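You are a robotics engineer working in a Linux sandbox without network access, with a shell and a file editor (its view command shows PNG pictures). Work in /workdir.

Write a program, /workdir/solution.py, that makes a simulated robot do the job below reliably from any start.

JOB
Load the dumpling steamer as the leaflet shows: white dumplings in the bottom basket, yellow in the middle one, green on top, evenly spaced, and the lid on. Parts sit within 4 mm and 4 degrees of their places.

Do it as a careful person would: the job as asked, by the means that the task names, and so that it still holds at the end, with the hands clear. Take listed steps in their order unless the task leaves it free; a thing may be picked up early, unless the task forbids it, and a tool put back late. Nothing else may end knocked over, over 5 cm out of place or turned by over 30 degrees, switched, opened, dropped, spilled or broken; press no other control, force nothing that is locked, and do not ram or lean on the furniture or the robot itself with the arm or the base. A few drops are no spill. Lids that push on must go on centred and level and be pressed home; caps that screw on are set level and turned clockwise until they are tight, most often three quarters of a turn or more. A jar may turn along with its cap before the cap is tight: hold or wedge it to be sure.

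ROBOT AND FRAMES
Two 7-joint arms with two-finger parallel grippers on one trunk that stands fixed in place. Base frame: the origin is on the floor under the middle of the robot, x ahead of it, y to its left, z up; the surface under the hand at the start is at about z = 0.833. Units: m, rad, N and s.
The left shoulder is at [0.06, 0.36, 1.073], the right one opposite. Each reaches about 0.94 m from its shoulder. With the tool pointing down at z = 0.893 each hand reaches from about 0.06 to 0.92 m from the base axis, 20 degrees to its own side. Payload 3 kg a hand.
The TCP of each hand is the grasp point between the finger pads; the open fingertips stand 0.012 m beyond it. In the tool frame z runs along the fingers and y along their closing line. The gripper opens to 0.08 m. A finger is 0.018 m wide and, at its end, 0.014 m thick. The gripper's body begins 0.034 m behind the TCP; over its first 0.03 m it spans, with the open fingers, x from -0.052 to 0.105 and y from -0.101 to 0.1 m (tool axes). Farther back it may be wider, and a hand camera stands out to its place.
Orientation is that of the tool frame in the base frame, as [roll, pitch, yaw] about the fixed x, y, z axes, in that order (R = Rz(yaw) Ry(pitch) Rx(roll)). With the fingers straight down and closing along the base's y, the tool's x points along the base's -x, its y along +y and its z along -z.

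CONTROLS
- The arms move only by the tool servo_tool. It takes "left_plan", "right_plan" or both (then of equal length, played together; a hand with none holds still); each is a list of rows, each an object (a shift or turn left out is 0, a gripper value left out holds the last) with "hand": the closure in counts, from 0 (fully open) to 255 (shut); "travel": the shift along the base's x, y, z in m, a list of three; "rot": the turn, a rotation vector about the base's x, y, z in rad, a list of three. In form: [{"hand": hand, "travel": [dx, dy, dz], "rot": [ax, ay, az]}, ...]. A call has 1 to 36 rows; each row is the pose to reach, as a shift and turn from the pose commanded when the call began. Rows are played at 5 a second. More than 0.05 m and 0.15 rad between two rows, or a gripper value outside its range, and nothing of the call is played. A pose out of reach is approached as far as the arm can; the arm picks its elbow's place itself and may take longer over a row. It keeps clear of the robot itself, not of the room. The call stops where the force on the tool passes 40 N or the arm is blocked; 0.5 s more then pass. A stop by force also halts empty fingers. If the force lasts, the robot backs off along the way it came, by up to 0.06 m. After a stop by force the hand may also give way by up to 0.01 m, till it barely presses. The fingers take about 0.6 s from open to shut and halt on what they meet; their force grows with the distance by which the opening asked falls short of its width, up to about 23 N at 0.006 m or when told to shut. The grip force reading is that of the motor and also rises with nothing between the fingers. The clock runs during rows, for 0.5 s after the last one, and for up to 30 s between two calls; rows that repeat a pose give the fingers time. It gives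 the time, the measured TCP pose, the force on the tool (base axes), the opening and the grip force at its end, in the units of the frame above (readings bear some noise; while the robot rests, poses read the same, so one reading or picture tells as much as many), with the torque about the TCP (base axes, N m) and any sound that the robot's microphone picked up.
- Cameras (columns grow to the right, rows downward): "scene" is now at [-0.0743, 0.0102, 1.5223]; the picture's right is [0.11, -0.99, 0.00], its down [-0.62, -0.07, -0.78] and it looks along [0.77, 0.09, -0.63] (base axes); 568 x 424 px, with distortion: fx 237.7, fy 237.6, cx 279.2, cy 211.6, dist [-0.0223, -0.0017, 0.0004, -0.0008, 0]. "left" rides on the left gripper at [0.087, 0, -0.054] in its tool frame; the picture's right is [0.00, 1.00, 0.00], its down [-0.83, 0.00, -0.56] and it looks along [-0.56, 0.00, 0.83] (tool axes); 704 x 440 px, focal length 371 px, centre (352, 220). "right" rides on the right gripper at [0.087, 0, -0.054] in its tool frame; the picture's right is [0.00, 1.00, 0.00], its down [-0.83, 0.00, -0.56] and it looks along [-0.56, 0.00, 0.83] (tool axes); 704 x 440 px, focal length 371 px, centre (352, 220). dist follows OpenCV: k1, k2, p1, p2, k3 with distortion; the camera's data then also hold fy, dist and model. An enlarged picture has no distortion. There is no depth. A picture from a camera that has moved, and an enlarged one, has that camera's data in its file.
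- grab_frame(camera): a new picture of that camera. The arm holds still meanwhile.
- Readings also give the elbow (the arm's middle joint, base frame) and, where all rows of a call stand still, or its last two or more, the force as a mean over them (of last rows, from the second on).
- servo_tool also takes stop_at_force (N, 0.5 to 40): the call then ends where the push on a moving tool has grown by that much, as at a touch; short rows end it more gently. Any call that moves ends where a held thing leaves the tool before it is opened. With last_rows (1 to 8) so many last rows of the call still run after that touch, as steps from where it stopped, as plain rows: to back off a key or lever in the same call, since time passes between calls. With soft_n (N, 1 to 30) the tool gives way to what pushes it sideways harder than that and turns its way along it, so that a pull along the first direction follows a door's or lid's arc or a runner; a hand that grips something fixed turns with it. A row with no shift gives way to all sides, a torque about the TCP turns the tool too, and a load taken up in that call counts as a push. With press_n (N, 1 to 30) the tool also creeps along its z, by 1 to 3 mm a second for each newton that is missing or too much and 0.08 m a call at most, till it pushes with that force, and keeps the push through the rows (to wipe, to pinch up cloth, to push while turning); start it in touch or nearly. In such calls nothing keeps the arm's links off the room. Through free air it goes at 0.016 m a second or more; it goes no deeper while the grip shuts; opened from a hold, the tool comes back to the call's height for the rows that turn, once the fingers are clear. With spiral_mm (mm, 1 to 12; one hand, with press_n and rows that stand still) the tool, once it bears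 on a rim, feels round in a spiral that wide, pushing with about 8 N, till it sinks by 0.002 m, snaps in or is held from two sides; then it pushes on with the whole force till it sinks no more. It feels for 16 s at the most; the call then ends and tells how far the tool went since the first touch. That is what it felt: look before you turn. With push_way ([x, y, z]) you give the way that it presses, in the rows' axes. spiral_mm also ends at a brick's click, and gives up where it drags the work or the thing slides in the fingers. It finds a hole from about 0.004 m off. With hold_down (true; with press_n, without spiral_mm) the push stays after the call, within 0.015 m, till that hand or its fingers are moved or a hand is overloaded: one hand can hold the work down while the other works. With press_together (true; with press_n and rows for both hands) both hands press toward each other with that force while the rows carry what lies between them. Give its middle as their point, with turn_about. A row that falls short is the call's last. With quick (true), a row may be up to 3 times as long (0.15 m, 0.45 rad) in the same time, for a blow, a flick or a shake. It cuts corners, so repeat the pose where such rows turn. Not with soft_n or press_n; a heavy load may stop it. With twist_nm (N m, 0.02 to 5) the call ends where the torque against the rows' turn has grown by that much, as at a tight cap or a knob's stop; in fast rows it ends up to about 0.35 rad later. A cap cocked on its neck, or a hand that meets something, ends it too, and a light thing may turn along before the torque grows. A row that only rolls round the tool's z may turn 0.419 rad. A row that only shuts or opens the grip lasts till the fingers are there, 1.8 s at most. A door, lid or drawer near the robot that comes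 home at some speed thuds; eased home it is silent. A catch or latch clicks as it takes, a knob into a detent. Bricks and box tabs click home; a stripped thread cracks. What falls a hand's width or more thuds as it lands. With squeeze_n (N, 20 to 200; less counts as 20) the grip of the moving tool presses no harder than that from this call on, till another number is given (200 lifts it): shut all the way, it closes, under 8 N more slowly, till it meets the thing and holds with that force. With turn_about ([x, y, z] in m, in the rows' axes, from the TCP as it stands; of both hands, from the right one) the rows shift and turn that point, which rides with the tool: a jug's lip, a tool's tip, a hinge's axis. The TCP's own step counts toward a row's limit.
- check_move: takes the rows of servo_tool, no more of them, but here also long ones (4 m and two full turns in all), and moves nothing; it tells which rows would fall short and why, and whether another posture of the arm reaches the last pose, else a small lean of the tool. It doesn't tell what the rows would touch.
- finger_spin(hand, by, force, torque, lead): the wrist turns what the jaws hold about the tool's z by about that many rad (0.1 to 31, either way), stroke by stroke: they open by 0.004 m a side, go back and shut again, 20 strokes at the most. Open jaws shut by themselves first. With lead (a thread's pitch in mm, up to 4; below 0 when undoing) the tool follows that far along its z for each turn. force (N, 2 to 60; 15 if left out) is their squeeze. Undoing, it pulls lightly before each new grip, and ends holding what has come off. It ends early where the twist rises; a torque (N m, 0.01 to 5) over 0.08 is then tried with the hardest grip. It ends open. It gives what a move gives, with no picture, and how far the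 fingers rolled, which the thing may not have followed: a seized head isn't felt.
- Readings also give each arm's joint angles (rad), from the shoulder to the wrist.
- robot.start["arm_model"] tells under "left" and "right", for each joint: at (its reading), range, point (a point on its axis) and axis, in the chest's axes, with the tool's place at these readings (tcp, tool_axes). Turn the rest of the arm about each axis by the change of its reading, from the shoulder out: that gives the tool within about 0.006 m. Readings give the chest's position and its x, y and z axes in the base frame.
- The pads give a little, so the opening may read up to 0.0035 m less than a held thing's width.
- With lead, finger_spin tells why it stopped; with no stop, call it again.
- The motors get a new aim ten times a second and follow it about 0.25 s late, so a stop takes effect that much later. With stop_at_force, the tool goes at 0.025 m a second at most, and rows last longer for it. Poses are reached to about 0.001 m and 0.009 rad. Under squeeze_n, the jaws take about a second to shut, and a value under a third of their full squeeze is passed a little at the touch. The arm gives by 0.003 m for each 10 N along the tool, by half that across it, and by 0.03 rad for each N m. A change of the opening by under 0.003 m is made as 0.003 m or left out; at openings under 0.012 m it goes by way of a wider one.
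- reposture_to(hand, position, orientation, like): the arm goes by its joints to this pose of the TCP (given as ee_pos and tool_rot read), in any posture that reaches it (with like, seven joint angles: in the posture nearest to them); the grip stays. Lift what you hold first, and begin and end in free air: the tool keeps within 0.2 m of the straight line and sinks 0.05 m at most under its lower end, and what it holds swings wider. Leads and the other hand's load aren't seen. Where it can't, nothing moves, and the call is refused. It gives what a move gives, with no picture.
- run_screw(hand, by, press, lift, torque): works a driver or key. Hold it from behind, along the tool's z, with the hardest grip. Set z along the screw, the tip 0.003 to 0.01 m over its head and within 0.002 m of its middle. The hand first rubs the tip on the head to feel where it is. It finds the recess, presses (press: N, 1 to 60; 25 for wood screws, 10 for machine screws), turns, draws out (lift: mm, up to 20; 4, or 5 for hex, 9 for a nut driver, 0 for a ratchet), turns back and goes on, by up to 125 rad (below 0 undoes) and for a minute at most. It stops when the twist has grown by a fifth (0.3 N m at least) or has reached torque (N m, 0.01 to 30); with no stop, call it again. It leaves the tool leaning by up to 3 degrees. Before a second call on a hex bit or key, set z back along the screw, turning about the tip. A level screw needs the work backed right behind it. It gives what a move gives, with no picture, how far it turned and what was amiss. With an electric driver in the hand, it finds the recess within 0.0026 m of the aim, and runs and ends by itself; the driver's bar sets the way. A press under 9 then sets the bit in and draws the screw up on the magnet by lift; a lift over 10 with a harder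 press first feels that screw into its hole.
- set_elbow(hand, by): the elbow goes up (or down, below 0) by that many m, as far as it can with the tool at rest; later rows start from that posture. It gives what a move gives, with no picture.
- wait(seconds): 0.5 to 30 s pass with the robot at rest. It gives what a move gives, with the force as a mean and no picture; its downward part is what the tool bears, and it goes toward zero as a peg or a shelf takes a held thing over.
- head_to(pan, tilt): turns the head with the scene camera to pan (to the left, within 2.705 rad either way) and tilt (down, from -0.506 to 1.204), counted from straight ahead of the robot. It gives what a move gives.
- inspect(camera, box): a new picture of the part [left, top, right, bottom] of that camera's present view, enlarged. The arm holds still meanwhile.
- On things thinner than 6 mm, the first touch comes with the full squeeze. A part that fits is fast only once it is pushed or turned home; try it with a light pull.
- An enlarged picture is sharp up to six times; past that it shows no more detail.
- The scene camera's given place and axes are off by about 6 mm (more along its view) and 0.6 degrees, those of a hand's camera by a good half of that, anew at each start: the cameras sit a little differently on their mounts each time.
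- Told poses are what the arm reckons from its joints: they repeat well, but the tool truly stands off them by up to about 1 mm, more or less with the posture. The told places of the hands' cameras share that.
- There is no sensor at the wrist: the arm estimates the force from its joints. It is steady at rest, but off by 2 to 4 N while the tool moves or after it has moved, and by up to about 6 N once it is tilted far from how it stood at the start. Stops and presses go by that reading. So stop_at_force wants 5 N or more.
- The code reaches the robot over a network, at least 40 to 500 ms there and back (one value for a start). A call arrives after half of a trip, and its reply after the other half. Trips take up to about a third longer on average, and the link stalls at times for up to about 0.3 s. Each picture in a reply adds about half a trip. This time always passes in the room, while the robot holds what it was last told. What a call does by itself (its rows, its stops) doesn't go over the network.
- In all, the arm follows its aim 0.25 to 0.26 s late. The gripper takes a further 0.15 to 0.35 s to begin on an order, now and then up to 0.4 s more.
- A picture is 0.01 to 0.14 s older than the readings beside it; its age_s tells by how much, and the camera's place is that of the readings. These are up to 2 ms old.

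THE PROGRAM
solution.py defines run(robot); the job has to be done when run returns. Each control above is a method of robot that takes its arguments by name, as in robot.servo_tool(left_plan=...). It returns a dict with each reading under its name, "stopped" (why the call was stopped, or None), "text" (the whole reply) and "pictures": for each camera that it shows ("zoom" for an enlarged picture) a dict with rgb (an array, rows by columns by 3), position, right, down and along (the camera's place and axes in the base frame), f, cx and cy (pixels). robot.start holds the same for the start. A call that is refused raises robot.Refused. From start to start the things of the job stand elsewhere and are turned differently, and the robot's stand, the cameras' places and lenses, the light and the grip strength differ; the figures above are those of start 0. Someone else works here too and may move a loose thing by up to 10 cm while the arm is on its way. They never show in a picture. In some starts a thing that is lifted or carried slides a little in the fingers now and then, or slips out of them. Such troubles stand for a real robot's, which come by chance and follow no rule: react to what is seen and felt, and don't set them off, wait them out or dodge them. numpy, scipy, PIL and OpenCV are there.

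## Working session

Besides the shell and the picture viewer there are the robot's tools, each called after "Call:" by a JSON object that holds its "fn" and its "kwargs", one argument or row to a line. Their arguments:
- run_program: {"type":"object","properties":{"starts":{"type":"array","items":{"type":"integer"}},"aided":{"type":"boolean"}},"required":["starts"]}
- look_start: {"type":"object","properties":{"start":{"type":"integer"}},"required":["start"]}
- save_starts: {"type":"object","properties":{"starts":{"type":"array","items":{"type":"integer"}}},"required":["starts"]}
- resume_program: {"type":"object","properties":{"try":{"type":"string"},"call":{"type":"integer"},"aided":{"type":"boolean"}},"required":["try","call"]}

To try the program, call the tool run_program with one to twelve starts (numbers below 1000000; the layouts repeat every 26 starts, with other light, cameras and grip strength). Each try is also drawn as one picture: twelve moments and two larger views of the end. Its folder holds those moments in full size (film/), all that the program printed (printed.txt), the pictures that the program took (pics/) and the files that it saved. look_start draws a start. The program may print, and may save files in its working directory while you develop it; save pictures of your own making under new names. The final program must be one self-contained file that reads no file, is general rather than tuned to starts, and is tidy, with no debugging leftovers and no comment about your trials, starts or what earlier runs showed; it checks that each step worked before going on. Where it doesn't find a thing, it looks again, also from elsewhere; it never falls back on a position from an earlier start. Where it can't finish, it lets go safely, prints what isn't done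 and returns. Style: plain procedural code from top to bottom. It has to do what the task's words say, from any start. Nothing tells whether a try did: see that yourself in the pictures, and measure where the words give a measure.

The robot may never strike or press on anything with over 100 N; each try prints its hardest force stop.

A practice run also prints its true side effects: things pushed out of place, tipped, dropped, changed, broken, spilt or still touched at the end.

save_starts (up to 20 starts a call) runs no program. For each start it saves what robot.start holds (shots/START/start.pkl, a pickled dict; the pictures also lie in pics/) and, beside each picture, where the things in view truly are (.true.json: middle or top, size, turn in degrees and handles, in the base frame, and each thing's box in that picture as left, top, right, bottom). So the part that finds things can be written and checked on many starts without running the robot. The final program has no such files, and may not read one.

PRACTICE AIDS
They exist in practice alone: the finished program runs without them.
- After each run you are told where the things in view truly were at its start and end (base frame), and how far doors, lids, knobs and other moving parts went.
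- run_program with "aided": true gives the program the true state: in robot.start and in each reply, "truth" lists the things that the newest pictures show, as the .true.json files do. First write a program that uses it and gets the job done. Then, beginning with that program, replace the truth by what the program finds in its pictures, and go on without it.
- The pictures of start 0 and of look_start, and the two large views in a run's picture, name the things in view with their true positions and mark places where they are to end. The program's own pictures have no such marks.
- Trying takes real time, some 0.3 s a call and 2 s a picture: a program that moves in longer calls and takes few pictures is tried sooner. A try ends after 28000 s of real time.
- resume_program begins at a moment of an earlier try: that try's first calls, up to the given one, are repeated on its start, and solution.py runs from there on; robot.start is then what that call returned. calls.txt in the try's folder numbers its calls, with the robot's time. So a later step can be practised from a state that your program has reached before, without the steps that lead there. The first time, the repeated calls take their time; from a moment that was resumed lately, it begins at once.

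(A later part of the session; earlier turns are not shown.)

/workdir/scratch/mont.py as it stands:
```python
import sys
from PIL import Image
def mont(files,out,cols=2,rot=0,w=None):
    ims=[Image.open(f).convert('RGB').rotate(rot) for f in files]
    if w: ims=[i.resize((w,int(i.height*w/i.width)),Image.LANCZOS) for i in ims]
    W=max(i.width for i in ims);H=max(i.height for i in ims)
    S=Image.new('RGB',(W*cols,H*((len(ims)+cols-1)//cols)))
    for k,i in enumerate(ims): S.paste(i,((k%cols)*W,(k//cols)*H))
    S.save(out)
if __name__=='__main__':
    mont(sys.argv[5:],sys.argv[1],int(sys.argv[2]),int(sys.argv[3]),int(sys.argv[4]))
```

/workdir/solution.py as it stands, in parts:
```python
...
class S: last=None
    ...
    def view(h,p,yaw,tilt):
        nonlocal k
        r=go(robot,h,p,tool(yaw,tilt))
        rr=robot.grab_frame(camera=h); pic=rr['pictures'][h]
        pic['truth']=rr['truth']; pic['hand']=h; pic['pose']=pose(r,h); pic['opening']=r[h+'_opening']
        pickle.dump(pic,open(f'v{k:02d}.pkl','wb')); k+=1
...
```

```bash
cd /workdir; cat solution.py; echo ------; head -c 3000 runs/013_start1/printed.txt
```

```text
import numpy as np, json, pickle
from scipy.spatial.transform import Rotation as Rot
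from PIL import Image
DOWN = np.diag([-1.0, 1.0, -1.0])
def pose(r, h):
    return np.array(r[h+'_ee_pos']), Rot.from_euler('xyz', r[h+'_tool_rot']).as_matrix()
def Rz(a): return Rot.from_euler('z', a).as_matrix()
def Ry(a): return Rot.from_euler('y', a).as_matrix()
def Rx(a): return Rot.from_euler('x', a).as_matrix()
class S: last=None
def go(robot, h, p, R, step=0.04, hand=None, **kw):
    p0, R0 = pose(S.last, h)
    d = np.array(p)-p0; rv = Rot.from_matrix(R@R0.T).as_rotvec()
    n = int(max(1, np.ceil(np.linalg.norm(d)/step), np.ceil(np.linalg.norm(rv)/0.13)))
    rows=[{'travel':(d*(i+1)/n).tolist(),'rot':(rv*(i+1)/n).tolist()} for i in range(n)]
    if hand is not None:
        for r in rows: r['hand']=hand
    r = robot.servo_tool(**{h+'_plan':rows}, **kw)
    S.last=r
    print(h, 'go', np.round(p,4), '->', r[h+'_ee_pos'], r[h+'_tool_rot'], r['stopped'], list(r.get('pictures',{}).keys()), r['time_s'])
    return r
def proj(pic,P):
    d=np.array(P)-pic['position']; z=d@pic['along']
    return pic['cx']+pic['f']*(d@pic['right'])/z, pic['cy']+pic['f']*(d@pic['down'])/z
def zoom(robot,cam,pic,P,w,name):
    W,H=(568,424) if cam=='scene' else (704,440)
    u,v=proj(pic,P); h=w*H/W
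    l=float(np.clip(u-w/2,0,W-w)); t=float(np.clip(v-h/2,0,H-h))
    r=robot.inspect(camera=cam,box=[int(l),int(t),int(l+w),int(t+h)])
    z=r['pictures']['zoom']; Image.fromarray(z['rgb']).save(name+'.png'); pickle.dump(z,open(name+'.pkl','wb'))
    return z
def snap(robot,cam,name,show=None):
    r=robot.grab_frame(camera=cam); pic=r['pictures'][cam]
    pic['reply']={k:v for k,v in r.items() if k!='pictures'}
    Image.fromarray(pic['rgb']).save(name+'.png'); pickle.dump(pic,open(name+'.pkl','wb'))
    if show: print('   truth',[(t['name'],t['centre'],t['yaw'],t['tilt'],t['foot_top_z']) for t in r['truth'] if show in t['name']])
    return pic
def grip(robot,h,c,rows=3,**kw):
    r=robot.servo_tool(**{h+'_plan':[{'hand':c}]*rows},**kw); S.last=r
    print(h,'grip',c,'asked %.4f'%(0.08*(1-c/255)),'->',r[h+'_opening'],r[h+'_finger_force'],r[h+'_wrist_force'],r['stopped'],r['time_s'])
    return r
def tool(yaw,tilt=0.0): return Rz(yaw)@Ry(-tilt)@DOWN
def run(robot):
    S.last=robot.start
    pot=np.array([0.76,0.065,0.868])
    for t in robot.start['truth']:
        if 'bamboo basket' in t['name'] and t['centre'][0]<0.72: pot=np.array(t['centre'])+[0.095,-0.165,0]
    k=0
    def view(h,p,yaw,tilt):
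        nonlocal k
        r=go(robot,h,p,tool(yaw,tilt))
        rr=robot.grab_frame(camera=h); pic=rr['pictures'][h]
        pic['truth']=rr['truth']; pic['hand']=h; pic['pose']=pose(r,h); pic['opening']=r[h+'_opening']
        pickle.dump(pic,open(f'v{k:02d}.pkl','wb')); k+=1
    def fingers(h):
        for n,box in (('a',[70,320,262,440]),('b',[442,320,634,440])):
            z=robot.inspect(camera=h,box=box)['pictures']['zoom']; z['pose']=pose(S.last,h); pickle.dump(z,open(f'f_{h}_{n}.pkl','wb'))
    y=pot[1]
    go(robot,'right',[0.5,-0.4,1.15],DOWN)
    h='left'
    view(h,[0.55,y+0.17,1.18],0,0); fingers(h)
    view(h,[0.66,y+0.0,1.08],0,0)
    view(h,[0.66,y+0.17,1.02],0,0)
    view(h,[0.66,y+0.10,1.06],-1.2,0)
    view(h,[0.66,y+0.10,1.06],-2.2,0)
    view(h,[0.68,y+0.15,1.10],-3.1,0)
    go(robot,h,[0.68,y+0.15,1.10],tool(-1.5))
    view(h,[0.70,y+0.28,1.03],0.9,0)
    go(robot,h,[0.5,0.42,1.15],DOWN)
    h='right'
    view(h,[0.58,y-0.24,1.18],0,0); fingers(h)
    view(h,[0.65,y-0.22,1.0],0,0)
    view(h,[0.70,y-0.22,0.99],-1.0,0)
    view(h,[0.68,y-0.18,1.0],1.3,0)
    view(h,[0.68,y-0.22,1.0],2.4,0)
    view(h,[0.70,y-0.22,1.05],3.2,0)
    r=robot.check_move(right_plan=[{'travel':[0.05,0,0]},{'travel':[0.3,0,0]}]); print(r)
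    lid=[t for t in robot.start['truth'] if 'lid' in t['name']][0]['centre']
    az=np.arctan2(lid[1]+0.36,lid[0]-0.06)
    R=Rz(az)@Ry(-0.8)@Rz(np.pi)@DOWN
    view(h,[lid[0]-0.03,lid[1],0.98],az+np.pi,-0.8)
    r=go(robot,h,[lid[0]-0.004,lid[1],0.92],R,step=0.02,hand=130)
    r=go(robot,h,[lid[0]-0.004,lid[1],0.873],R,step=0.01,stop_at_force=10); print(r['text'])
    grip(robot,h,255,1)
    view(h,[lid[0]-0.004,lid[1],0.90],az+np.pi,-0.8)
    view(h,[lid[0]-0.04,lid[1],0.98],az+np.pi,-0.8)
    print([t for t in robot.grab_frame(camera='scene')['truth'] if 'lid' in t['name']], S.last['text'])
    r=go(robot,h,[lid[0]-0.004,lid[1],0.90],R,step=0.02)
    r=go(robot,h,[lid[0]-0.004,lid[1],0.873],R,step=0.01,stop_at_force=10)
    grip(robot,h,130,1)
    r=go(robot,h,[lid[0]-0.01,lid[1],0.95],R,step=0.02)
------
right go [ 0.5  -0.4   1.15] -> [0.5001, -0.3998, 1.15] [3.138, -0.002, 3.14] None [] 1.3
left go [0.55  0.181 1.18 ] -> [0.551, 0.1801, 1.1796] [3.141, 0.0, 3.141] None [] 3.7
left go [0.66  0.011 1.08 ] -> [0.6594, 0.0123, 1.0804] [3.141, 0.0, 3.141] None [] 8.1
left go [0.66  0.181 1.02 ] -> [0.6599, 0.1798, 1.0192] [3.141, 0.0, 3.141] None [] 11.2
left go [0.66  0.111 1.06 ] -> [0.6603, 0.1125, 1.0606] [-3.141, -0.003, 1.944] None [] 15.3
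left go [0.66  0.111 1.06 ] -> [0.6598, 0.1103, 1.0598] [-3.14, 0.002, 0.939] None [] 18.2
left go [0.68  0.161 1.1  ] -> [0.6797, 0.1613, 1.0997] [-3.141, -0.002, 0.038] None [] 20.9
left go [0.68  0.161 1.1  ] -> [0.6797, 0.1607, 1.1004] [3.142, 0.002, 1.649] None [] 24.9
left go [0.7   0.291 1.03 ] -> [0.7006, 0.2912, 1.0305] [3.141, -0.001, -2.243] None [] 29.5
left go [0.5  0.42 1.15] -> [0.4995, 0.42, 1.1487] [-3.138, 0.004, -3.141] None [] 32.3
right go [ 0.58  -0.229  1.18 ] -> [0.5805, -0.2279, 1.1806] [-3.139, -0.004, 3.14] None [] 34.1
right go [ 0.65  -0.209  1.   ] -> [0.6489, -0.2096, 1.0005] [-3.142, 0.003, -3.135] None [] 37.5
right go [ 0.7   -0.209  0.99 ] -> [0.6999, -0.2097, 0.9893] [-3.141, 0.007, 2.133] None [] 40.5
right go [ 0.68  -0.169  1.   ] -> [0.6809, -0.1687, 1.0003] [-3.14, -0.002, -1.833] None [] 45.4
right go [ 0.68  -0.209  1.   ] -> [0.6791, -0.2092, 0.9999] [3.142, -0.004, -0.742] None [] 48.5
right go [ 0.7   -0.209  1.05 ] -> [0.7004, -0.2084, 1.0505] [3.136, -0.002, 0.058] None [] 51.3
{'stopped': None, 'text': 'right hand would fall short: row 2 (row 2: the arm is stretched; short by 0.172 m and 0.0 rad; no clear posture reaches the last pose from here)', 'right hand would fall short': 'row 2 (row 2: the arm is stretched; short by 0.172 m and 0.0 rad; no clear posture reaches the last pose from here)', 'truth': [{'name': 'bamboo basket', 'centre': [0.66, 0.176, 0.861], 'size': [0.144, 0.144, 0.056], 'yaw': -89.0, 'tilt': 0, 'foot_top_z': [0.833, 0.889]}, {'name': 'white dumpling', 'centre': [0.61, -0.151, 0.847], 'size': [0.037, 0.037, 0.028], 'yaw': -148.0, 'tilt': 0, 'foot_top_z': [0.833, 0.861]}, {'name': 'white dumpling', 'centre': [0.751, -0.196, 0.855], 'size': [0.037, 0.037, 0.028], 'yaw': -53.0, 'tilt': 0, 'foot_top_z': [0.841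, 0.869]}, {'name': 'white dumpling', 'centre': [0.783, -0.343, 0.847], 'size': [0.037, 0.037, 0.028], 'yaw': 64.0, 'tilt': 0, 'foot_top_z': [0.833, 0.861]}, {'name': 'bamboo basket', 'centre': [0.84, 0.18, 0.861], 'size': [0.144, 0.144, 0.056], 'yaw': -55.0, 'tilt': 0, 'foot_top_z': [0.833, 0.889]}, {'name': 'yellow dumpling', 'centre': [0.685, -0.193, 0.855], 'size': [0.037, 0.037, 0.028], 'yaw': -93.0, 'tilt': 0, 'foot_top_z': [0.841, 0.869]}, {'name': 'yellow dumpling', 'centre': [0.748, -0.262, 0.855], 'size': [0.037, 0.037, 0.028], 'yaw': -53.0, 'tilt': 0, 'foot_top_z': [0.841, 0.869]}, {'name': 'yellow dumpling', 'centre': [0.82, -0.133, 0.855], 'size': [0.037, 0.037, 0.028], 'yaw': -13.0, 'tilt': 0, 'foot_top_z': [0.841, 0.869]}, 
```

```bash
cd /workdir; cat > scratch/dump13.py <<'EOF'
import pickle,sys,glob,os
from PIL import Image
sys.path.insert(0,'scratch')
from mont import mont
os.makedirs('scratch/d13',exist_ok=True)
for s in (1,4,7,14,21,24):
    for f in sorted(glob.glob(f'runs/013_start{s}/*.pkl')):
        p=pickle.load(open(f,'rb'))
        Image.fromarray(p['rgb']).save(f'scratch/d13/{s}_{os.path.basename(f)[:-4]}.png')
mont([f'scratch/d13/4_v{k:02d}.png' for k in range(8)],'scratch/m.png',2,180,704)
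mont([f'scratch/d13/4_v{k:02d}.png' for k in range(8,16)],'scratch/m2.png',2,180,704)
EOF
python3 scratch/dump13.py
```

```text
(no output)
```

View /workdir/scratch/m.png

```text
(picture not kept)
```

View /workdir/scratch/m2.png

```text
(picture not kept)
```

```bash
cd /workdir; cat > scratch/r1.py <<'EOF'
import pickle,sys,glob,os,numpy as np,cv2
from PIL import Image
def proj(pic,P):
    d=np.asarray(P)-pic['position']; z=d@pic['along']
    return np.stack([pic['cx']+pic['f']*(d@pic['right'])/z, pic['cy']+pic['f']*(d@pic['down'])/z],-1)
def polar(pic,c,z):
    a=np.linspace(0,2*np.pi,700)[None,:]; r=np.arange(0.055,0.100,0.00025)[:,None]
    P=np.stack([c[0]+r*np.cos(a),c[1]+r*np.sin(a),z+0*r*a],-1)
    uv=proj(pic,P).astype(np.float32)
    return cv2.remap(pic['rgb'],uv[...,0],uv[...,1],cv2.INTER_LINEAR)
p=pickle.load(open('runs/013_start4/v01.pkl','rb'))
print({k:(v if k not in('rgb','truth') else None) for k,v in p.items()})
for t in p['truth']: print(t)
rows=[]
for v,name,z in (('v01','pot',0.903),('v04','pot',0.903),('v02','basket',0.889),('v06','basket',0.889),('v08','lid',0.856),('v13','lid',0.856),('v09','lid',0.856),('v00','basket',0.889)):
    p=pickle.load(open(f'runs/013_start4/{v}.pkl','rb'))
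    ts=[t for t in p['truth'] if name in t['name']]
    if not ts: ts=[dict(centre=[0.76,0.065,0.868])]
    t=min(ts,key=lambda t:np.linalg.norm(proj(p,t['centre'])-[352,220]))
    rows.append(polar(p,t['centre'],z))
Image.fromarray(np.vstack([np.hstack(rows[i:i+2]) for i in range(0,8,2)])).save('scratch/m.png')
EOF
python3 scratch/r1.py
```

```text
{'position': array([0.5735, 0.1636, 1.1334]), 'right': array([-9.0e-04,  1.0e+00,  1.2e-03]), 'down': array([8.297e-01, 1.000e-04, 5.582e-01]), 'along': array([ 0.5582,  0.0015, -0.8297]), 'f': 370.6, 'cx': 352.0, 'cy': 220.0, 'age_s': 0.043, 'rgb': None, 'truth': None, 'hand': 'left', 'pose': (array([0.6604, 0.1645, 1.0799]), array([[-0.99998623, -0.00157468, -0.00500566],
       [-0.00159263,  0.99999231,  0.00358468],
       [ 0.00499998,  0.0035926 , -0.99998105]])), 'opening': 0.08}
{'name': 'bamboo basket', 'centre': [0.665, 0.33, 0.861], 'size': [0.144, 0.144, 0.056], 'yaw': -90.0, 'tilt': 0, 'foot_top_z': [0.833, 0.889]}
{'name': 'white dumpling', 'centre': [0.596, 0.034, 0.852], 'size': [0.037, 0.037, 0.028], 'yaw': 170.0, 'tilt': 28, 'foot_top_z': [0.829, 0.874]}
{'name': 'white dumpling', 'centre': [0.701, -0.048, 0.855], 'size': [0.037, 0.037, 0.028], 'yaw': -50.0, 'tilt': 0, 'foot_top_z': [0.841, 0.869]}
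{'name': 'white dumpling', 'centre': [0.767, -0.114, 0.855], 'size': [0.037, 0.037, 0.028], 'yaw': -10.0, 'tilt': 0, 'foot_top_z': [0.841, 0.869]}
{'name': 'bamboo basket', 'centre': [0.862, 0.335, 0.861], 'size': [0.144, 0.144, 0.056], 'yaw': -69.0, 'tilt': 0, 'foot_top_z': [0.833, 0.889]}
{'name': 'yellow dumpling', 'centre': [0.624, -0.045, 0.855], 'size': [0.037, 0.037, 0.028], 'yaw': 22.0, 'tilt': 0, 'foot_top_z': [0.841, 0.869]}
{'name': 'yellow dumpling', 'centre': [0.701, -0.114, 0.855], 'size': [0.037, 0.037, 0.028], 'yaw': -50.0, 'tilt': 0, 'foot_top_z': [0.841, 0.869]}
{'name': 'yellow dumpling', 'centre': [0.766, 0.018, 0.855], 'size': [0.037, 0.037, 0.028], 'yaw': -10.0, 'tilt': 0, 'foot_top_z': [0.841, 0.869]}
{'name': 'bamboo basket', 'centre': [0.781, 0.483, 0.861], 'size': [0.144, 0.144, 0.056], 'yaw': -16.0, 'tilt': 0, 'foot_top_z': [0.833, 0.889]}
{'name': 'green dumpling', 'centre': [0.635, -0.115, 0.855], 'size': [0.037, 0.037, 0.028], 'yaw': -90.0, 'tilt': 0, 'foot_top_z': [0.841, 0.869]}
{'name': 'green dumpling', 'centre': [0.7, 0.018, 0.855], 'size': [0.037, 0.037, 0.028], 'yaw': -50.0, 'tilt': 0, 'foot_top_z': [0.841, 0.869]}
{'name': 'green dumpling', 'centre': [0.767, -0.048, 0.855], 'size': [0.037, 0.037, 0.028], 'yaw': -10.0, 'tilt': 0, 'foot_top_z': [0.841, 0.869]}
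{'name': 'bamboo lid', 'centre': [0.884, -0.061, 0.854], 'size': [0.145, 0.145, 0.043], 'yaw': -89.0, 'tilt': 0, 'foot_top_z': [0.833, 0.876]}
{'name': 'steamer pot', 'centre': [0.76, 0.165, 0.868], 'size': [0.189, 0.144, 0.07], 'yaw': 0.0, 'tilt': 0, 'foot_top_z': [0.833, 0.903]}
{'name': 'dumpling board', 'centre': [0.701, -0.048, 0.837], 'size': [0.19, 0.19, 0.008], 'yaw': -90.0, 'tilt': 0, 'foot_top_z': [0.833, 0.841]}
```

View /workdir/scratch/m.png

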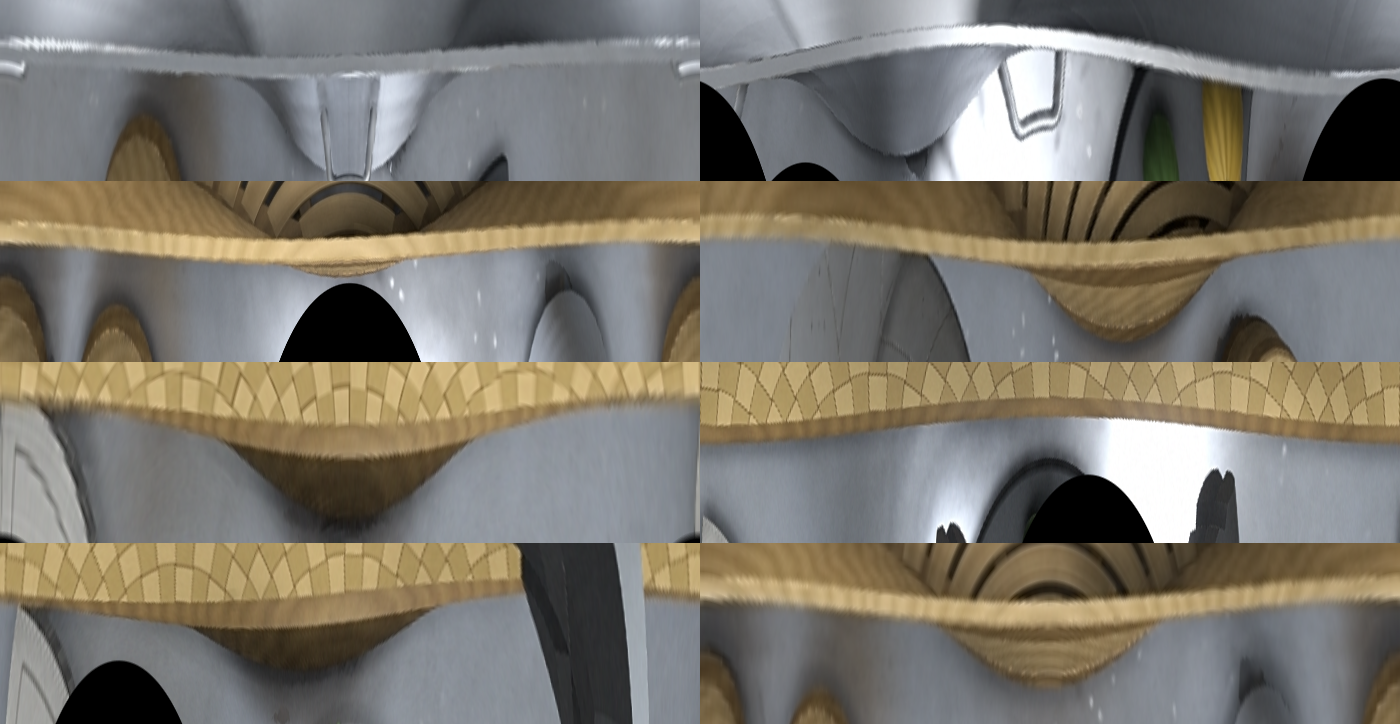

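```bash
cd /workdir; mkdir -p dev; cat > dev/see.py <<'EOF'
import cv2
import numpy as np
from scipy.ndimage import maximum_filter
from scipy.optimize import least_squares
from scipy.spatial.transform import Rotation

TABLE = 0.833
UP = np.array([0.0, 0.0, 1.0])
RIMS = {'pot': [(0.0665, 0.0), (0.072, 0.0)], 'basket': [(0.0665, 0.0), (0.072, 0.0)], 'lid': [(0.0675, 0.0), (0.0725, -0.004)]}
HEIGHT = {'pot': 0.070, 'basket': 0.056, 'lid': 0.023}


def turn(vector):
    return Rotation.from_rotvec(vector).as_matrix()


def make_view(picture, mount):
    axes = np.column_stack([picture['right'], picture['down'], picture['along']])
    rgb = picture['rgb'].astype(np.float32)
    log = np.log(cv2.GaussianBlur(rgb, (0, 0), 0.8) + 12)
    return {'eye': picture['position'] + axes @ mount[:3], 'axes': axes @ turn(mount[3:]),
            'f': picture['f'], 'middle': np.array([picture['cx'], picture['cy']]), 'rgb': rgb, 'log': log,
            'du': cv2.Sobel(log, cv2.CV_32F, 1, 0, scale=1 / 8), 'dv': cv2.Sobel(log, cv2.CV_32F, 0, 1, scale=1 / 8)}


def project(view, points):
    local = (points - view['eye']) @ view['axes']
    return view['middle'] + view['f'] * local[..., :2] / np.maximum(local[..., 2:], 1e-3)


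def rays(view, pixels):
    flat = (pixels - view['middle']) / view['f']
    return np.concatenate([flat, np.ones_like(flat[..., :1])], -1) @ view['axes'].T


def on_plane(view, pixels, point, normal=UP):
    ray = rays(view, pixels)
    return view['eye'] + ray * (((point - view['eye']) @ normal) / (ray @ normal))[..., None]


def sample(image, pixels):
    pixels = pixels.astype(np.float32)
    return cv2.remap(image, pixels[..., 0], pixels[..., 1], cv2.INTER_LINEAR, borderMode=cv2.BORDER_REPLICATE)


def in_picture(view, pixels, margin=2):
    return np.all((pixels > margin) & (pixels < np.array(view['rgb'].shape[1::-1]) - 1 - margin), -1)


def plan_view(view, centre, half, step):
    """The picture redrawn on the level plane through centre: grid points, their pixels."""
    ticks = np.arange(-half, half + step / 2, step)
    grid = centre + np.stack(np.meshgrid(ticks, ticks, [0.0], indexing='ij'), -1)[:, :, 0]
    return grid, project(view, grid)


def edge_directions(view, pixels):
    """Edge direction at each pixel of a plan view, as exp(2i angle), fading where the edge is weak."""
    flat = cv2.GaussianBlur(sample(view['log'], pixels), (0, 0), 0.7)
    slope = cv2.Sobel(flat, cv2.CV_32F, 0, 1, scale=1 / 8) + 1j * cv2.Sobel(flat, cv2.CV_32F, 1, 0, scale=1 / 8)
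    return (slope ** 2).sum(-1) / ((abs(slope) ** 2).sum(-1) + 0.03 ** 2) * in_picture(view, pixels)


def ring_peaks(view, centre, half, step=0.0015):
    grid, pixels = plan_view(view, centre, half + 0.075, step)
    edges = edge_directions(view, pixels)
    ticks = np.arange(-50, 51) * step
    spot = ticks[:, None] + 1j * ticks
    ring = np.exp(2j * np.angle(spot)) * (abs(abs(spot) - 0.069) < 0.0045)
    ring /= abs(ring).sum()
    score = cv2.filter2D(edges.real, -1, ring.real, borderType=0) + cv2.filter2D(edges.imag, -1, ring.imag, borderType=0)
    peaks = (score == maximum_filter(score, 15)) & (score > 0.15) & (abs(grid - centre).max(-1) < half)
    order = np.argsort(-score[peaks])
    return grid[peaks][order], score[peaks][order]


def edge_strength(view, points, tangents):
    pixels = project(view, points)
    along = project(view, points + 1e-4 * tangents) - pixels
    along /= np.linalg.norm(along, axis=-1, keepdims=True) + 1e-12
    slope = sample(view['du'], pixels) * along[..., 1:] - sample(view['dv'], pixels) * along[..., :1]
    return np.linalg.norm(slope, axis=-1) * in_picture(view, pixels)


def fit_ring(view, kind, centre, free=3, ret=False):
    pose = np.r_[centre, 0.0, 0.0]
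    angle = np.linspace(0, 2 * np.pi, 120, endpoint=False)
    spokes = np.column_stack([np.cos(angle), np.sin(angle), 0 * angle])
    for width in (0.004, 0.0025, 0.0015):
        lean = turn(np.r_[pose[3:], 0])
        out, normal = spokes @ lean.T, lean[:, 2]
        tangents = np.cross(normal, out)[:, None]
        shifts = np.arange(-width, width + 1e-6, 0.0001)
        edges = [pose[:3] + dz * normal + out[:, None] * (r + shifts)[:, None] for r, dz in RIMS[kind]]
        power = [edge_strength(view, e, tangents) for e in edges]
        score = np.sqrt(power[0]) + np.sqrt(power[1])
        best = score.argmax(1)
        rows = np.flatnonzero((best > 0) & (best < len(shifts) - 1) & (score.max(1) > 0.3))
        if len(rows) < 20:
            return None
        seen = [project(view, e[rows, best[rows]]) for e in edges]

        def misses(values):
            trial = np.r_[values, pose[free:]]
            axis = turn(np.r_[trial[3:], 0])[:, 2]
            gaps = [np.linalg.norm(on_plane(view, px, trial[:3] + dz * axis, axis) - trial[:3] - dz * axis, axis=1) - r
                    for px, (r, dz) in zip(seen, RIMS[kind])]
            return np.mean(gaps, 0)
        fit = least_squares(misses, pose[:free], loss='cauchy', f_scale=0.0004, x_scale=0.001)
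        pose[:free] = fit.x
    return {'kind': kind, 'centre': pose[:3], 'axis': turn(np.r_[pose[3:], 0])[:, 2], 'support': np.sum(abs(fit.fun) < 0.0006) / len(angle), 'rms': np.median(abs(fit.fun))}
EOF
cat > dev/t1.py <<'EOF'
import sys,pickle,time,numpy as np
sys.path.insert(0,'dev')
from see import *
np.set_printoptions(precision=4,suppress=True,linewidth=200)
s=int(sys.argv[1])
for k in range(14):
    p=pickle.load(open(f'runs/013_start{s}/v{k:02d}.pkl','rb'))
    v=make_view(p,np.zeros(6))
    for kind in HEIGHT:
        t0=time.time()
        z=TABLE+HEIGHT[kind]
        pk,sc=ring_peaks(v,np.array([0.78,0.1,z]),0.45)
        for c,q in list(zip(pk,sc))[:5]:
            f=fit_ring(v,kind,c)
            ts=[t for t in p['truth'] if any(n in t['name'] for n in HEIGHT)]
            t=min(ts,key=lambda t:np.linalg.norm(np.array(t['centre'][:2])-c[:2])) if ts else None
            if f and q>0.2: print(k,kind,c,'%.2f'%q,'|',f['centre'],'dz %.1f sup %.2f rms %.2f'%((f['centre'][2]-z)*1e3,f['support'],f['rms']*1e3),t and t['name'],t and np.round(1e3*(f['centre'][:2]-t['centre'][:2]),1))
print(time.time()-t0)
EOF
python3 dev/t1.py 4 | head -120
```

```text
0 pot [0.762  0.4765 0.903 ] 0.85 | [0.7603 0.4757 0.9038] dz 0.8 sup 0.61 rms 0.34 bamboo basket [-20.7  -7.3]
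0 pot [0.6525 0.331  0.903 ] 0.84 | [0.6619 0.3304 0.8891] dz -13.9 sup 0.95 rms 0.19 bamboo basket [-3.1  0.4]
0 pot [0.8385 0.3355 0.903 ] 0.83 | [0.8362 0.3351 0.9049] dz 1.9 sup 0.54 rms 0.39 bamboo basket [-25.8   0.1]
0 pot [0.7575 0.1645 0.903 ] 0.72 | [0.7567 0.1646 0.903 ] dz 0.0 sup 0.65 rms 0.32 steamer pot [-3.3 -0.4]
0 pot [ 0.822 -0.005  0.903] 0.57 | [0.8182 0.0002 0.9072] dz 4.2 sup 0.23 rms 0.56 bamboo lid [-65.8  61.2]
0 basket [0.6615 0.331  0.889 ] 0.89 | [0.6619 0.3304 0.8891] dz 0.1 sup 0.96 rms 0.21 bamboo basket [-3.1  0.4]
0 basket [0.777 0.484 0.889] 0.87 | [0.778  0.4841 0.8882] dz -0.8 sup 0.92 rms 0.21 bamboo basket [-3.   1.1]
0 basket [0.858  0.3355 0.889 ] 0.86 | [0.8591 0.335  0.8883] dz -0.7 sup 0.79 rms 0.31 bamboo basket [-2.9  0. ]
0 basket [ 0.84  -0.026  0.889] 0.66 | [ 0.852  -0.0375  0.8781] dz -10.9 sup 0.39 rms 0.39 bamboo lid [-32.   23.5]
0 basket [0.768 0.16  0.889] 0.61 | [0.7684 0.1607 0.8891] dz 0.1 sup 0.57 rms 0.37 steamer pot [ 8.4 -4.3]
0 lid [ 0.8805 -0.062   0.856 ] 0.74 | [ 0.8825 -0.0635  0.8555] dz -0.5 sup 0.62 rms 0.35 bamboo lid [-1.5 -2.5]
0 lid [0.654 0.331 0.856] 0.65 | [0.6573 0.3305 0.8462] dz -9.8 sup 0.38 rms 0.59 bamboo basket [-7.7  0.5]
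0 lid [0.6675 0.331  0.856 ] 0.62 | [0.6675 0.3325 0.8571] dz 1.1 sup 0.28 rms 0.60 bamboo basket [2.5 2.5]
0 lid [0.6915 0.3325 0.856 ] 0.58 | [0.6892 0.3349 0.8586] dz 2.6 sup 0.33 rms 0.62 bamboo basket [24.2  4.9]
0 lid [0.9015 0.34   0.856 ] 0.56 | [0.8954 0.3355 0.8611] dz 5.1 sup 0.52 rms 0.48 bamboo basket [33.4  0.5]
1 pot [0.7575 0.166  0.903 ] 0.72 | [0.7572 0.1659 0.9037] dz 0.7 sup 0.88 rms 0.19 steamer pot [-2.8  0.9]
1 pot [0.6555 0.3205 0.903 ] 0.64 | [0.6557 0.3232 0.9002] dz -2.8 sup 0.50 rms 0.38 bamboo basket [-9.3 -6.8]
1 pot [0.84  0.325 0.903] 0.52 | [0.8449 0.3276 0.8989] dz -4.1 sup 0.28 rms 0.67 bamboo basket [-17.1  -7.4]
1 pot [ 0.8265 -0.014   0.903 ] 0.47 | [ 0.8337 -0.02    0.8955] dz -7.5 sup 0.31 rms 0.53 bamboo lid [-50.3  41. ]
1 pot [0.795  0.3085 0.903 ] 0.40 | [0.7886 0.3045 0.9076] dz 4.6 sup 0.26 rms 0.58 bamboo basket [-73.4 -30.5]
1 basket [0.663 0.331 0.889] 0.75 | [0.6623 0.3317 0.8901] dz 1.1 sup 0.88 rms 0.18 bamboo basket [-2.7  1.7]
1 basket [0.8595 0.3355 0.889 ] 0.60 | [0.8597 0.3364 0.8895] dz 0.5 sup 0.78 rms 0.19 bamboo basket [-2.3  1.4]
1 basket [0.7665 0.1645 0.889 ] 0.54 | [0.7622 0.1644 0.8936] dz 4.6 sup 0.49 rms 0.39 steamer pot [ 2.2 -0.6]
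1 basket [ 0.8415 -0.029   0.889 ] 0.50 | [ 0.8522 -0.0356  0.8811] dz -7.9 sup 0.25 rms 0.54 bamboo lid [-31.8  25.4]
1 basket [0.8145 0.3145 0.889 ] 0.42 | [0.8223 0.3166 0.8826] dz -6.4 sup 0.33 rms 0.48 bamboo basket [-39.7 -18.4]
1 lid [0.66  0.325 0.856] 0.69 | [0.6624 0.3271 0.8506] dz -5.4 sup 0.43 rms 0.35 bamboo basket [-2.6 -2.9]
1 lid [0.8415 0.325  0.856 ] 0.55 | [0.8475 0.3274 0.8494] dz -6.6 sup 0.29 rms 0.72 bamboo basket [-14.5  -7.6]
1 lid [ 0.8805 -0.0635  0.856 ] 0.51 | [ 0.8798 -0.059   0.8608] dz 4.8 sup 0.53 rms 0.29 bamboo lid [-4.2  2. ]
1 lid [ 0.861 -0.047  0.856] 0.47 | [ 0.8718 -0.0526  0.8475] dz -8.5 sup 0.28 rms 0.45 bamboo lid [-12.2   8.4]
1 lid [0.801 0.184 0.856] 0.38 | [0.7978 0.1816 0.8614] dz 5.4 sup 0.20 rms 0.36 steamer pot [37.8 16.6]
2 pot [0.834  0.3355 0.903 ] 0.70 | [0.8439 0.3347 0.8973] dz -5.7 sup 0.38 rms 0.54 bamboo basket [-18.1  -0.3]
2 pot [0.654  0.3325 0.903 ] 0.64 | [0.6573 0.334  0.8976] dz -5.4 sup 0.48 rms 0.42 bamboo basket [-7.7  4. ]
2 pot [0.7605 0.4705 0.903 ] 0.51 | [0.7676 0.475  0.898 ] dz -5.0 sup 0.47 rms 0.36 bamboo basket [-13.4  -8. ]
2 pot [0.7575 0.1645 0.903 ] 0.50 | [0.7585 0.1641 0.9023] dz -0.7 sup 0.49 rms 0.25 steamer pot [-1.5 -0.9]
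2 pot [0.798  0.3445 0.903 ] 0.40 | [0.7987 0.3453 0.9039] dz 0.9 sup 0.26 rms 0.60 bamboo basket [-63.3  10.3]
2 basket [0.663 0.331 0.889] 0.86 | [0.6622 0.3312 0.8904] dz 1.4 sup 0.99 rms 0.10 bamboo basket [-2.8  1.2]
2 basket [0.8595 0.3355 0.889 ] 0.86 | [0.8596 0.3357 0.8896] dz 0.6 sup 0.92 rms 0.19 bamboo basket [-2.4  0.7]
2 basket [0.777  0.4855 0.889 ] 0.65 | [0.7786 0.4851 0.8896] dz 0.6 sup 0.82 rms 0.19 bamboo basket [-2.4  2.1]
2 basket [0.741  0.4465 0.889 ] 0.41 | [0.7452 0.4462 0.885 ] dz -4.0 sup 0.28 rms 0.60 bamboo basket [-35.8 -36.8]
2 basket [0.807  0.3445 0.889 ] 0.41 | [0.8082 0.3479 0.887 ] dz -2.0 sup 0.28 rms 0.56 bamboo basket [-53.8  12.9]
2 lid [0.66   0.3325 0.856 ] 0.66 | [0.661  0.3344 0.8525] dz -3.5 sup 0.35 rms 0.53 bamboo basket [-4.   4.4]
2 lid [0.7635 0.475  0.856 ] 0.58 | [0.7702 0.4801 0.8483] dz -7.7 sup 0.38 rms 0.42 bamboo basket [-10.8  -2.9]
2 lid [0.837  0.3355 0.856 ] 0.54 | [0.8445 0.337  0.8499] dz -6.1 sup 0.27 rms 0.55 bamboo basket [-17.5   2. ]
2 lid [0.684 0.319 0.856] 0.50 | [0.6838 0.3205 0.8563] dz 0.3 sup 0.38 rms 0.47 bamboo basket [18.8 -9.5]
2 lid [0.696 0.331 0.856] 0.50 | [0.6979 0.3311 0.8553] dz -0.7 sup 0.35 rms 0.55 bamboo basket [32.9  1.1]
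3 pot [0.7635 0.166  0.903 ] 0.81 | [0.7623 0.1661 0.9035] dz 0.5 sup 0.88 rms 0.21 steamer pot [2.3 1.1]
3 pot [0.8265 0.0205 0.903 ] 0.51 | [0.8208 0.0264 0.9069] dz 3.9 sup 0.23 rms 0.67 bamboo lid [-63.2  87.4]
3 pot [0.663 0.337 0.903] 0.45 | [0.6671 0.3322 0.8908] dz -12.2 sup 0.55 rms 0.09 bamboo basket [2.1 2.2]
3 pot [0.849 0.34  0.903] 0.44 | [0.8518 0.3412 0.9018] dz -1.2 sup 0.28 rms 0.29 bamboo basket [-10.2   6.2]
3 pot [0.8385 0.052  0.903 ] 0.35 | [0.8354 0.0531 0.903 ] dz 0.0 sup 0.28 rms 0.53 bamboo lid [-48.6 114.1]
3 basket [0.768  0.1525 0.889 ] 0.62 | [0.7653 0.1567 0.8947] dz 5.7 sup 0.42 rms 0.50 steamer pot [ 5.3 -8.3]
3 basket [ 0.849  -0.0005  0.889 ] 0.52 | [ 0.855  -0.0081  0.884 ] dz -5.0 sup 0.23 rms 0.60 bamboo lid [-29.   52.9]
3 basket [0.6675 0.331  0.889 ] 0.50 | [0.6671 0.3322 0.8908] dz 1.8 sup 0.55 rms 0.09 bamboo basket [2.1 2.2]
3 basket [0.864  0.3355 0.889 ] 0.47 | [0.8649 0.3369 0.8899] dz 0.9 sup 0.53 rms 0.12 bamboo basket [2.9 1.9]
3 basket [0.8355 0.34   0.889 ] 0.37 | [0.8407 0.338  0.8815] dz -7.5 sup 0.38 rms 0.28 bamboo basket [-21.3   3. ]
3 lid [ 0.8865 -0.0605  0.856 ] 0.72 | [ 0.885 -0.058  0.859] dz 3.0 sup 0.62 rms 0.36 bamboo lid [1. 3.]
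3 lid [0.8535 0.3355 0.856 ] 0.50 | [0.8602 0.3358 0.8509] dz -5.1 sup 0.28 rms 0.53 bamboo basket [-1.8  0.8]
3 lid [ 0.8685 -0.032   0.856 ] 0.48 | [ 0.8746 -0.0424  0.8501] dz -5.9 sup 0.37 rms 0.50 bamboo lid [-9.4 18.6]
3 lid [0.678 0.319 0.856] 0.47 | [0.6741 0.3243 0.8655] dz 9.5 sup 0.27 rms 0.44 bamboo basket [ 9.1 -5.7]
3 lid [0.7965 0.1075 0.856 ] 0.38 | [0.7856 0.1229 0.8717] dz 15.7 sup 0.23 rms 0.54 steamer pot [ 25.6 -42.1]
4 pot [0.765 0.163 0.903] 0.75 | [0.7649 0.1624 0.904 ] dz 1.0 sup 0.97 rms 0.18 steamer pot [ 4.9 -2.6]
4 pot [0.675  0.3325 0.903 ] 0.46 | [0.67   0.3287 0.8907] dz -12.3 sup 0.57 rms 0.11 bamboo basket [ 5.  -1.3]
4 pot [0.468  0.0475 0.903 ] 0.32 | [0.4676 0.0419 0.9013] dz -1.7 sup 0.27 rms 0.46 steamer pot [-292.4 -123.1]
4 pot [0.6375 0.196  0.903 ] 0.31 | [0.6376 0.1989 0.9036] dz 0.6 sup 0.28 rms 0.50 steamer pot [-122.4   33.9]
4 pot [0.4695 0.1165 0.903 ] 0.28 | [0.4661 0.1159 0.9001] dz -2.9 sup 0.31 rms 0.48 bamboo basket [-198.9 -214.1]
4 basket [0.7665 0.157  0.889 ] 0.59 | [0.7657 0.1591 0.8959] dz 6.9 sup 0.35 rms 0.62 steamer pot [ 5.7 -5.9]
4 basket [0.669 0.328 0.889] 0.54 | [0.6699 0.3287 0.8908] dz 1.8 sup 0.57 rms 0.12 bamboo basket [ 4.9 -1.3]
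4 basket [0.636  0.1945 0.889 ] 0.33 | [0.634  0.1962 0.8928] dz 3.8 sup 0.27 rms 0.53 steamer pot [-126.    31.2]
4 basket [0.45   0.1015 0.889 ] 0.30 | [0.4514 0.1018 0.8892] dz 0.2 sup 0.26 rms 0.55 bamboo basket [-213.6 -228.2]
4 basket [0.4965 0.13   0.889 ] 0.28 | [0.4982 0.1323 0.8913] dz 2.3 sup 0.33 rms 0.38 bamboo basket [-166.8 -197.7]
4 lid [0.6585 0.316  0.856 ] 0.52 | [0.6638 0.3229 0.8698] dz 13.8 sup 0.25 rms 0.51 bamboo basket [-1.2 -7.1]
4 lid [0.762 0.175 0.856] 0.46 | [0.7615 0.1726 0.853 ] dz -3.0 sup 0.53 rms 0.29 steamer pot [1.5 7.6]
4 lid [0.6345 0.1885 0.856 ] 0.35 | [0.6373 0.1875 0.8574] dz 1.4 sup 0.17 rms 0.56 steamer pot [-122.7   22.5]
4 lid [0.7725 0.1435 0.856 ] 0.32 | [0.773  0.1457 0.8588] dz 2.8 sup 0.16 rms 0.57 steamer pot [ 13.  -19.3]
4 lid [ 0.684  -0.0005  0.856 ] 0.32 | [0.6831 0.0013 0.8571] dz 1.1 sup 0.24 rms 0.47 steamer pot [ -76.9 -163.7]
5 pot [0.675  0.3235 0.903 ] 0.81 | [0.6692 0.3251 0.8904] dz -12.6 sup 0.92 rms 0.18 bamboo basket [ 4.2 -4.9]
5 pot [0.525 0.109 0.903] 0.31 | [0.5237 0.1088 0.9006] dz -2.4 sup 0.36 rms 0.49 steamer pot [-236.3  -56.2]
5 pot [0.5355 0.4855 0.903 ] 0.30 | [0.5304 0.4883 0.9001] dz -2.9 sup 0.24 rms 0.62 bamboo basket [-134.6  158.3]
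5 pot [0.765 0.16  0.903] 0.29 | [0.7636 0.1588 0.9043] dz 1.3 sup 0.39 rms 0.13 steamer pot [ 3.6 -6.2]
5 pot [0.5205 0.502  0.903 ] 0.27 | [0.5164 0.5023 0.8995] dz -3.5 sup 0.29 rms 0.51 bamboo basket [-148.6  172.3]
5 basket [0.669 0.325 0.889] 0.92 | [0.6692 0.3251 0.8903] dz 1.3 sup 0.92 rms 0.19 bamboo basket [ 4.2 -4.9]
5 basket [0.7605 0.1525 0.889 ] 0.28 | [0.7597 0.1517 0.8876] dz -1.4 sup 0.25 rms 0.33 steamer pot [ -0.3 -13.3]
5 basket [0.4995 0.304  0.889 ] 0.28 | [0.4985 0.3036 0.888 ] dz -1.0 sup 0.28 rms 0.56 bamboo basket [-166.5  -26.4]
5 basket [0.5295 0.487  0.889 ] 0.28 | [0.5262 0.4906 0.8849] dz -4.1 sup 0.24 rms 0.55 bamboo basket [-138.8  160.6]
5 basket [ 0.4485 -0.0335  0.889 ] 0.27 | [ 0.4383 -0.0403  0.8806] dz -8.4 sup 0.14 rms 0.80 steamer pot [-321.7 -205.3]
5 lid [0.6705 0.325  0.856 ] 0.79 | [0.6694 0.3247 0.844 ] dz -12.0 sup 0.55 rms 0.39 bamboo basket [ 4.4 -5.3]
5 lid [0.648 0.325 0.856] 0.68 | [0.653  0.3264 0.8618] dz 5.8 sup 0.38 rms 0.56 bamboo basket [-12.   -3.6]
5 lid [0.63   0.1795 0.856 ] 0.32 | [0.6303 0.1803 0.856 ] dz 0.0 sup 0.17 rms 0.55 steamer pot [-129.7   15.3]
5 lid [0.333 0.55  0.856] 0.30 | [0.3417 0.5444 0.8626] dz 6.6 sup 0.20 rms 0.56 bamboo basket [-323.3  214.4]
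5 lid [0.6405 0.511  0.856 ] 0.28 | [0.6386 0.5129 0.851 ] dz -5.0 sup 0.16 rms 0.38 bamboo basket [-142.4   29.9]
6 pot [0.765 0.472 0.903] 0.74 | [0.7683 0.4765 0.8981] dz -4.9 sup 0.55 rms 0.34 bamboo basket [-12.7  -6.5]
6 pot [0.8415 0.3325 0.903 ] 0.43 | [0.8399 0.3313 0.9043] dz 1.3 sup 0.27 rms 0.40 bamboo basket [-22.1  -3.7]
6 pot [0.819 0.352 0.903] 0.36 | [0.8228 0.3516 0.8994] dz -3.6 sup 0.23 rms 0.46 bamboo basket [-39.2  16.6]
6 pot [0.822  0.3355 0.903 ] 0.35 | [0.8266 0.3382 0.8961] dz -6.9 sup 0.25 rms 0.50 bamboo basket [-35.4   3.2]
6 pot [0.7455 0.436  0.903 ] 0.34 | [0.745  0.4331 0.9019] dz -1.1 sup 0.22 rms 0.67 bamboo basket [-36.  -49.9]
6 basket [0.777 0.481 0.889] 0.86 | [0.7769 0.4813 0.89  ] dz 1.0 sup 0.96 rms 0.15 bamboo basket [-4.1 -1.7]
6 basket [0.858 0.334 0.889] 0.45 | [0.8587 0.3322 0.8901] dz 1.1 sup 0.53 rms 0.17 bamboo basket [-3.3 -2.8]
6 basket [0.831 0.337 0.889] 0.39 | [0.8318 0.3382 0.8877] dz -1.3 sup 0.32 rms 0.39 bamboo basket [-30.2   3.2]
6 basket [0.7425 0.4435 0.889 ] 0.36 | [0.7458 0.4431 0.8828] dz -6.2 sup 0.14 rms 0.70 bamboo basket [-35.2 -39.9]
6 basket [0.6615 0.328  0.889 ] 0.26 | [0.66   0.3273 0.8924] dz 3.4 sup 0.31 rms 0.11 bamboo basket [-5.  -2.7]
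6 lid [0.7665 0.475  0.856 ] 0.65 | [0.7734 0.4804 0.8433] dz -12.7 sup 0.28 rms 0.62 bamboo basket [-7.6 -2.6]
6 lid [0.84  0.337 0.856] 0.52 | [0.8483 0.3356 0.8512] dz -4.8 sup 0.28 rms 0.37 bamboo basket [-13.7   0.6]
6 lid [0.7875 0.5125 0.856 ] 0.44 | [0.7879 0.5122 0.8567] dz 0.7 sup 0.23 rms 0.73 bamboo basket [ 6.9 29.2]
6 lid [0.888  0.3415 0.856 ] 0.41 | [0.8888 0.3423 0.8539] dz -2.1 sup 0.24 rms 0.53 bamboo basket [26.8  7.3]
6 lid [0.8145 0.505  0.856 ] 0.40 | [0.8137 0.504  0.8587] dz 2.7 sup 0.31 rms 0.43 bamboo basket [32.7 21. ]
7 pot [0.7575 0.163  0.903 ] 0.72 | [0.7585 0.1649 0.9016] dz -1.4 sup 0.73 rms 0.33 steamer pot [-1.5 -0.1]
7 pot [ 0.8235 -0.062   0.903 ] 0.68 | [ 0.8262 -0.0591  0.8998] dz -3.2 sup 0.45 rms 0.36 bamboo lid [-57.8   1.9]
7 pot [0.843  0.3175 0.903 ] 0.58 | [0.8596 0.333  0.8901] dz -12.9 sup 0.47 rms 0.43 bamboo basket [-2.4 -2. ]
7 pot [0.9765 0.073  0.903 ] 0.42 | [0.989  0.0751 0.895 ] dz -8.0 sup 0.25 rms 0.69 bamboo lid [105.  136.1]
7 pot [0.9915 0.001  0.903 ] 0.37 | [0.9958 0.0017 0.9011] dz -1.9 sup 0.25 rms 0.52 bamboo lid [111.8  62.7]
7 basket [ 0.84  -0.062  0.889] 0.78 | [ 0.8554 -0.061   0.8756] dz -13.4 sup 0.43 rms 0.50 bamboo lid [-28.6  -0. ]
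7 basket [0.765 0.172 0.889] 0.66 | [0.7652 0.1706 0.89  ] dz 1.0 sup 0.45 rms 0.40 steamer pot [5.2 5.6]
7 basket [0.861 0.331 0.889] 0.60 | [0.8595 0.3329 0.8902] dz 1.2 sup 0.47 rms 0.43 bamboo basket [-2.5 -2.1]
7 basket [0.996 0.076 0.889] 0.42 | [0.9897 0.0753 0.8944] dz 5.4 sup 0.21 rms 0.68 bamboo lid [105.7 136.3]
7 basket [ 0.6525 -0.071   0.889 ] 0.37 | [ 0.6542 -0.0682  0.8869] dz -2.1 sup 0.26 rms 0.56 bamboo lid [-229.8   -7.2]
7 lid [ 0.879 -0.062  0.856] 0.78 | [ 0.8849 -0.0609  0.8519] dz -4.1 sup 0.73 rms 0.26 bamboo lid [0.9 0.1]
7 lid [0.7905 0.2065 0.856 ] 0.47 | [0.7837 0.1966 0.8657] dz 9.7 sup 0.30 rms 0.41 steamer pot [23.7 31.6]
7 lid [0.9045 0.3715 0.856 ] 0.46 | [0.8938 0.3641 0.862 ] dz 6.0 sup 0.25 rms 0.62 bamboo basket [31.8 29.1]
7 lid [0.7995 0.1885 0.856 ] 0.44 | [0.7819 0.1804 0.8749] dz 18.9 sup 0.45 rms 0.41 steamer pot [21.9 15.4]
7 lid [ 0.6615 -0.0755  0.856 ] 0.42 | [ 0.6683 -0.0777  0.838 ] dz -18.0 sup 0.17 rms 0.71 bamboo lid [-215.7  -16.7]
```

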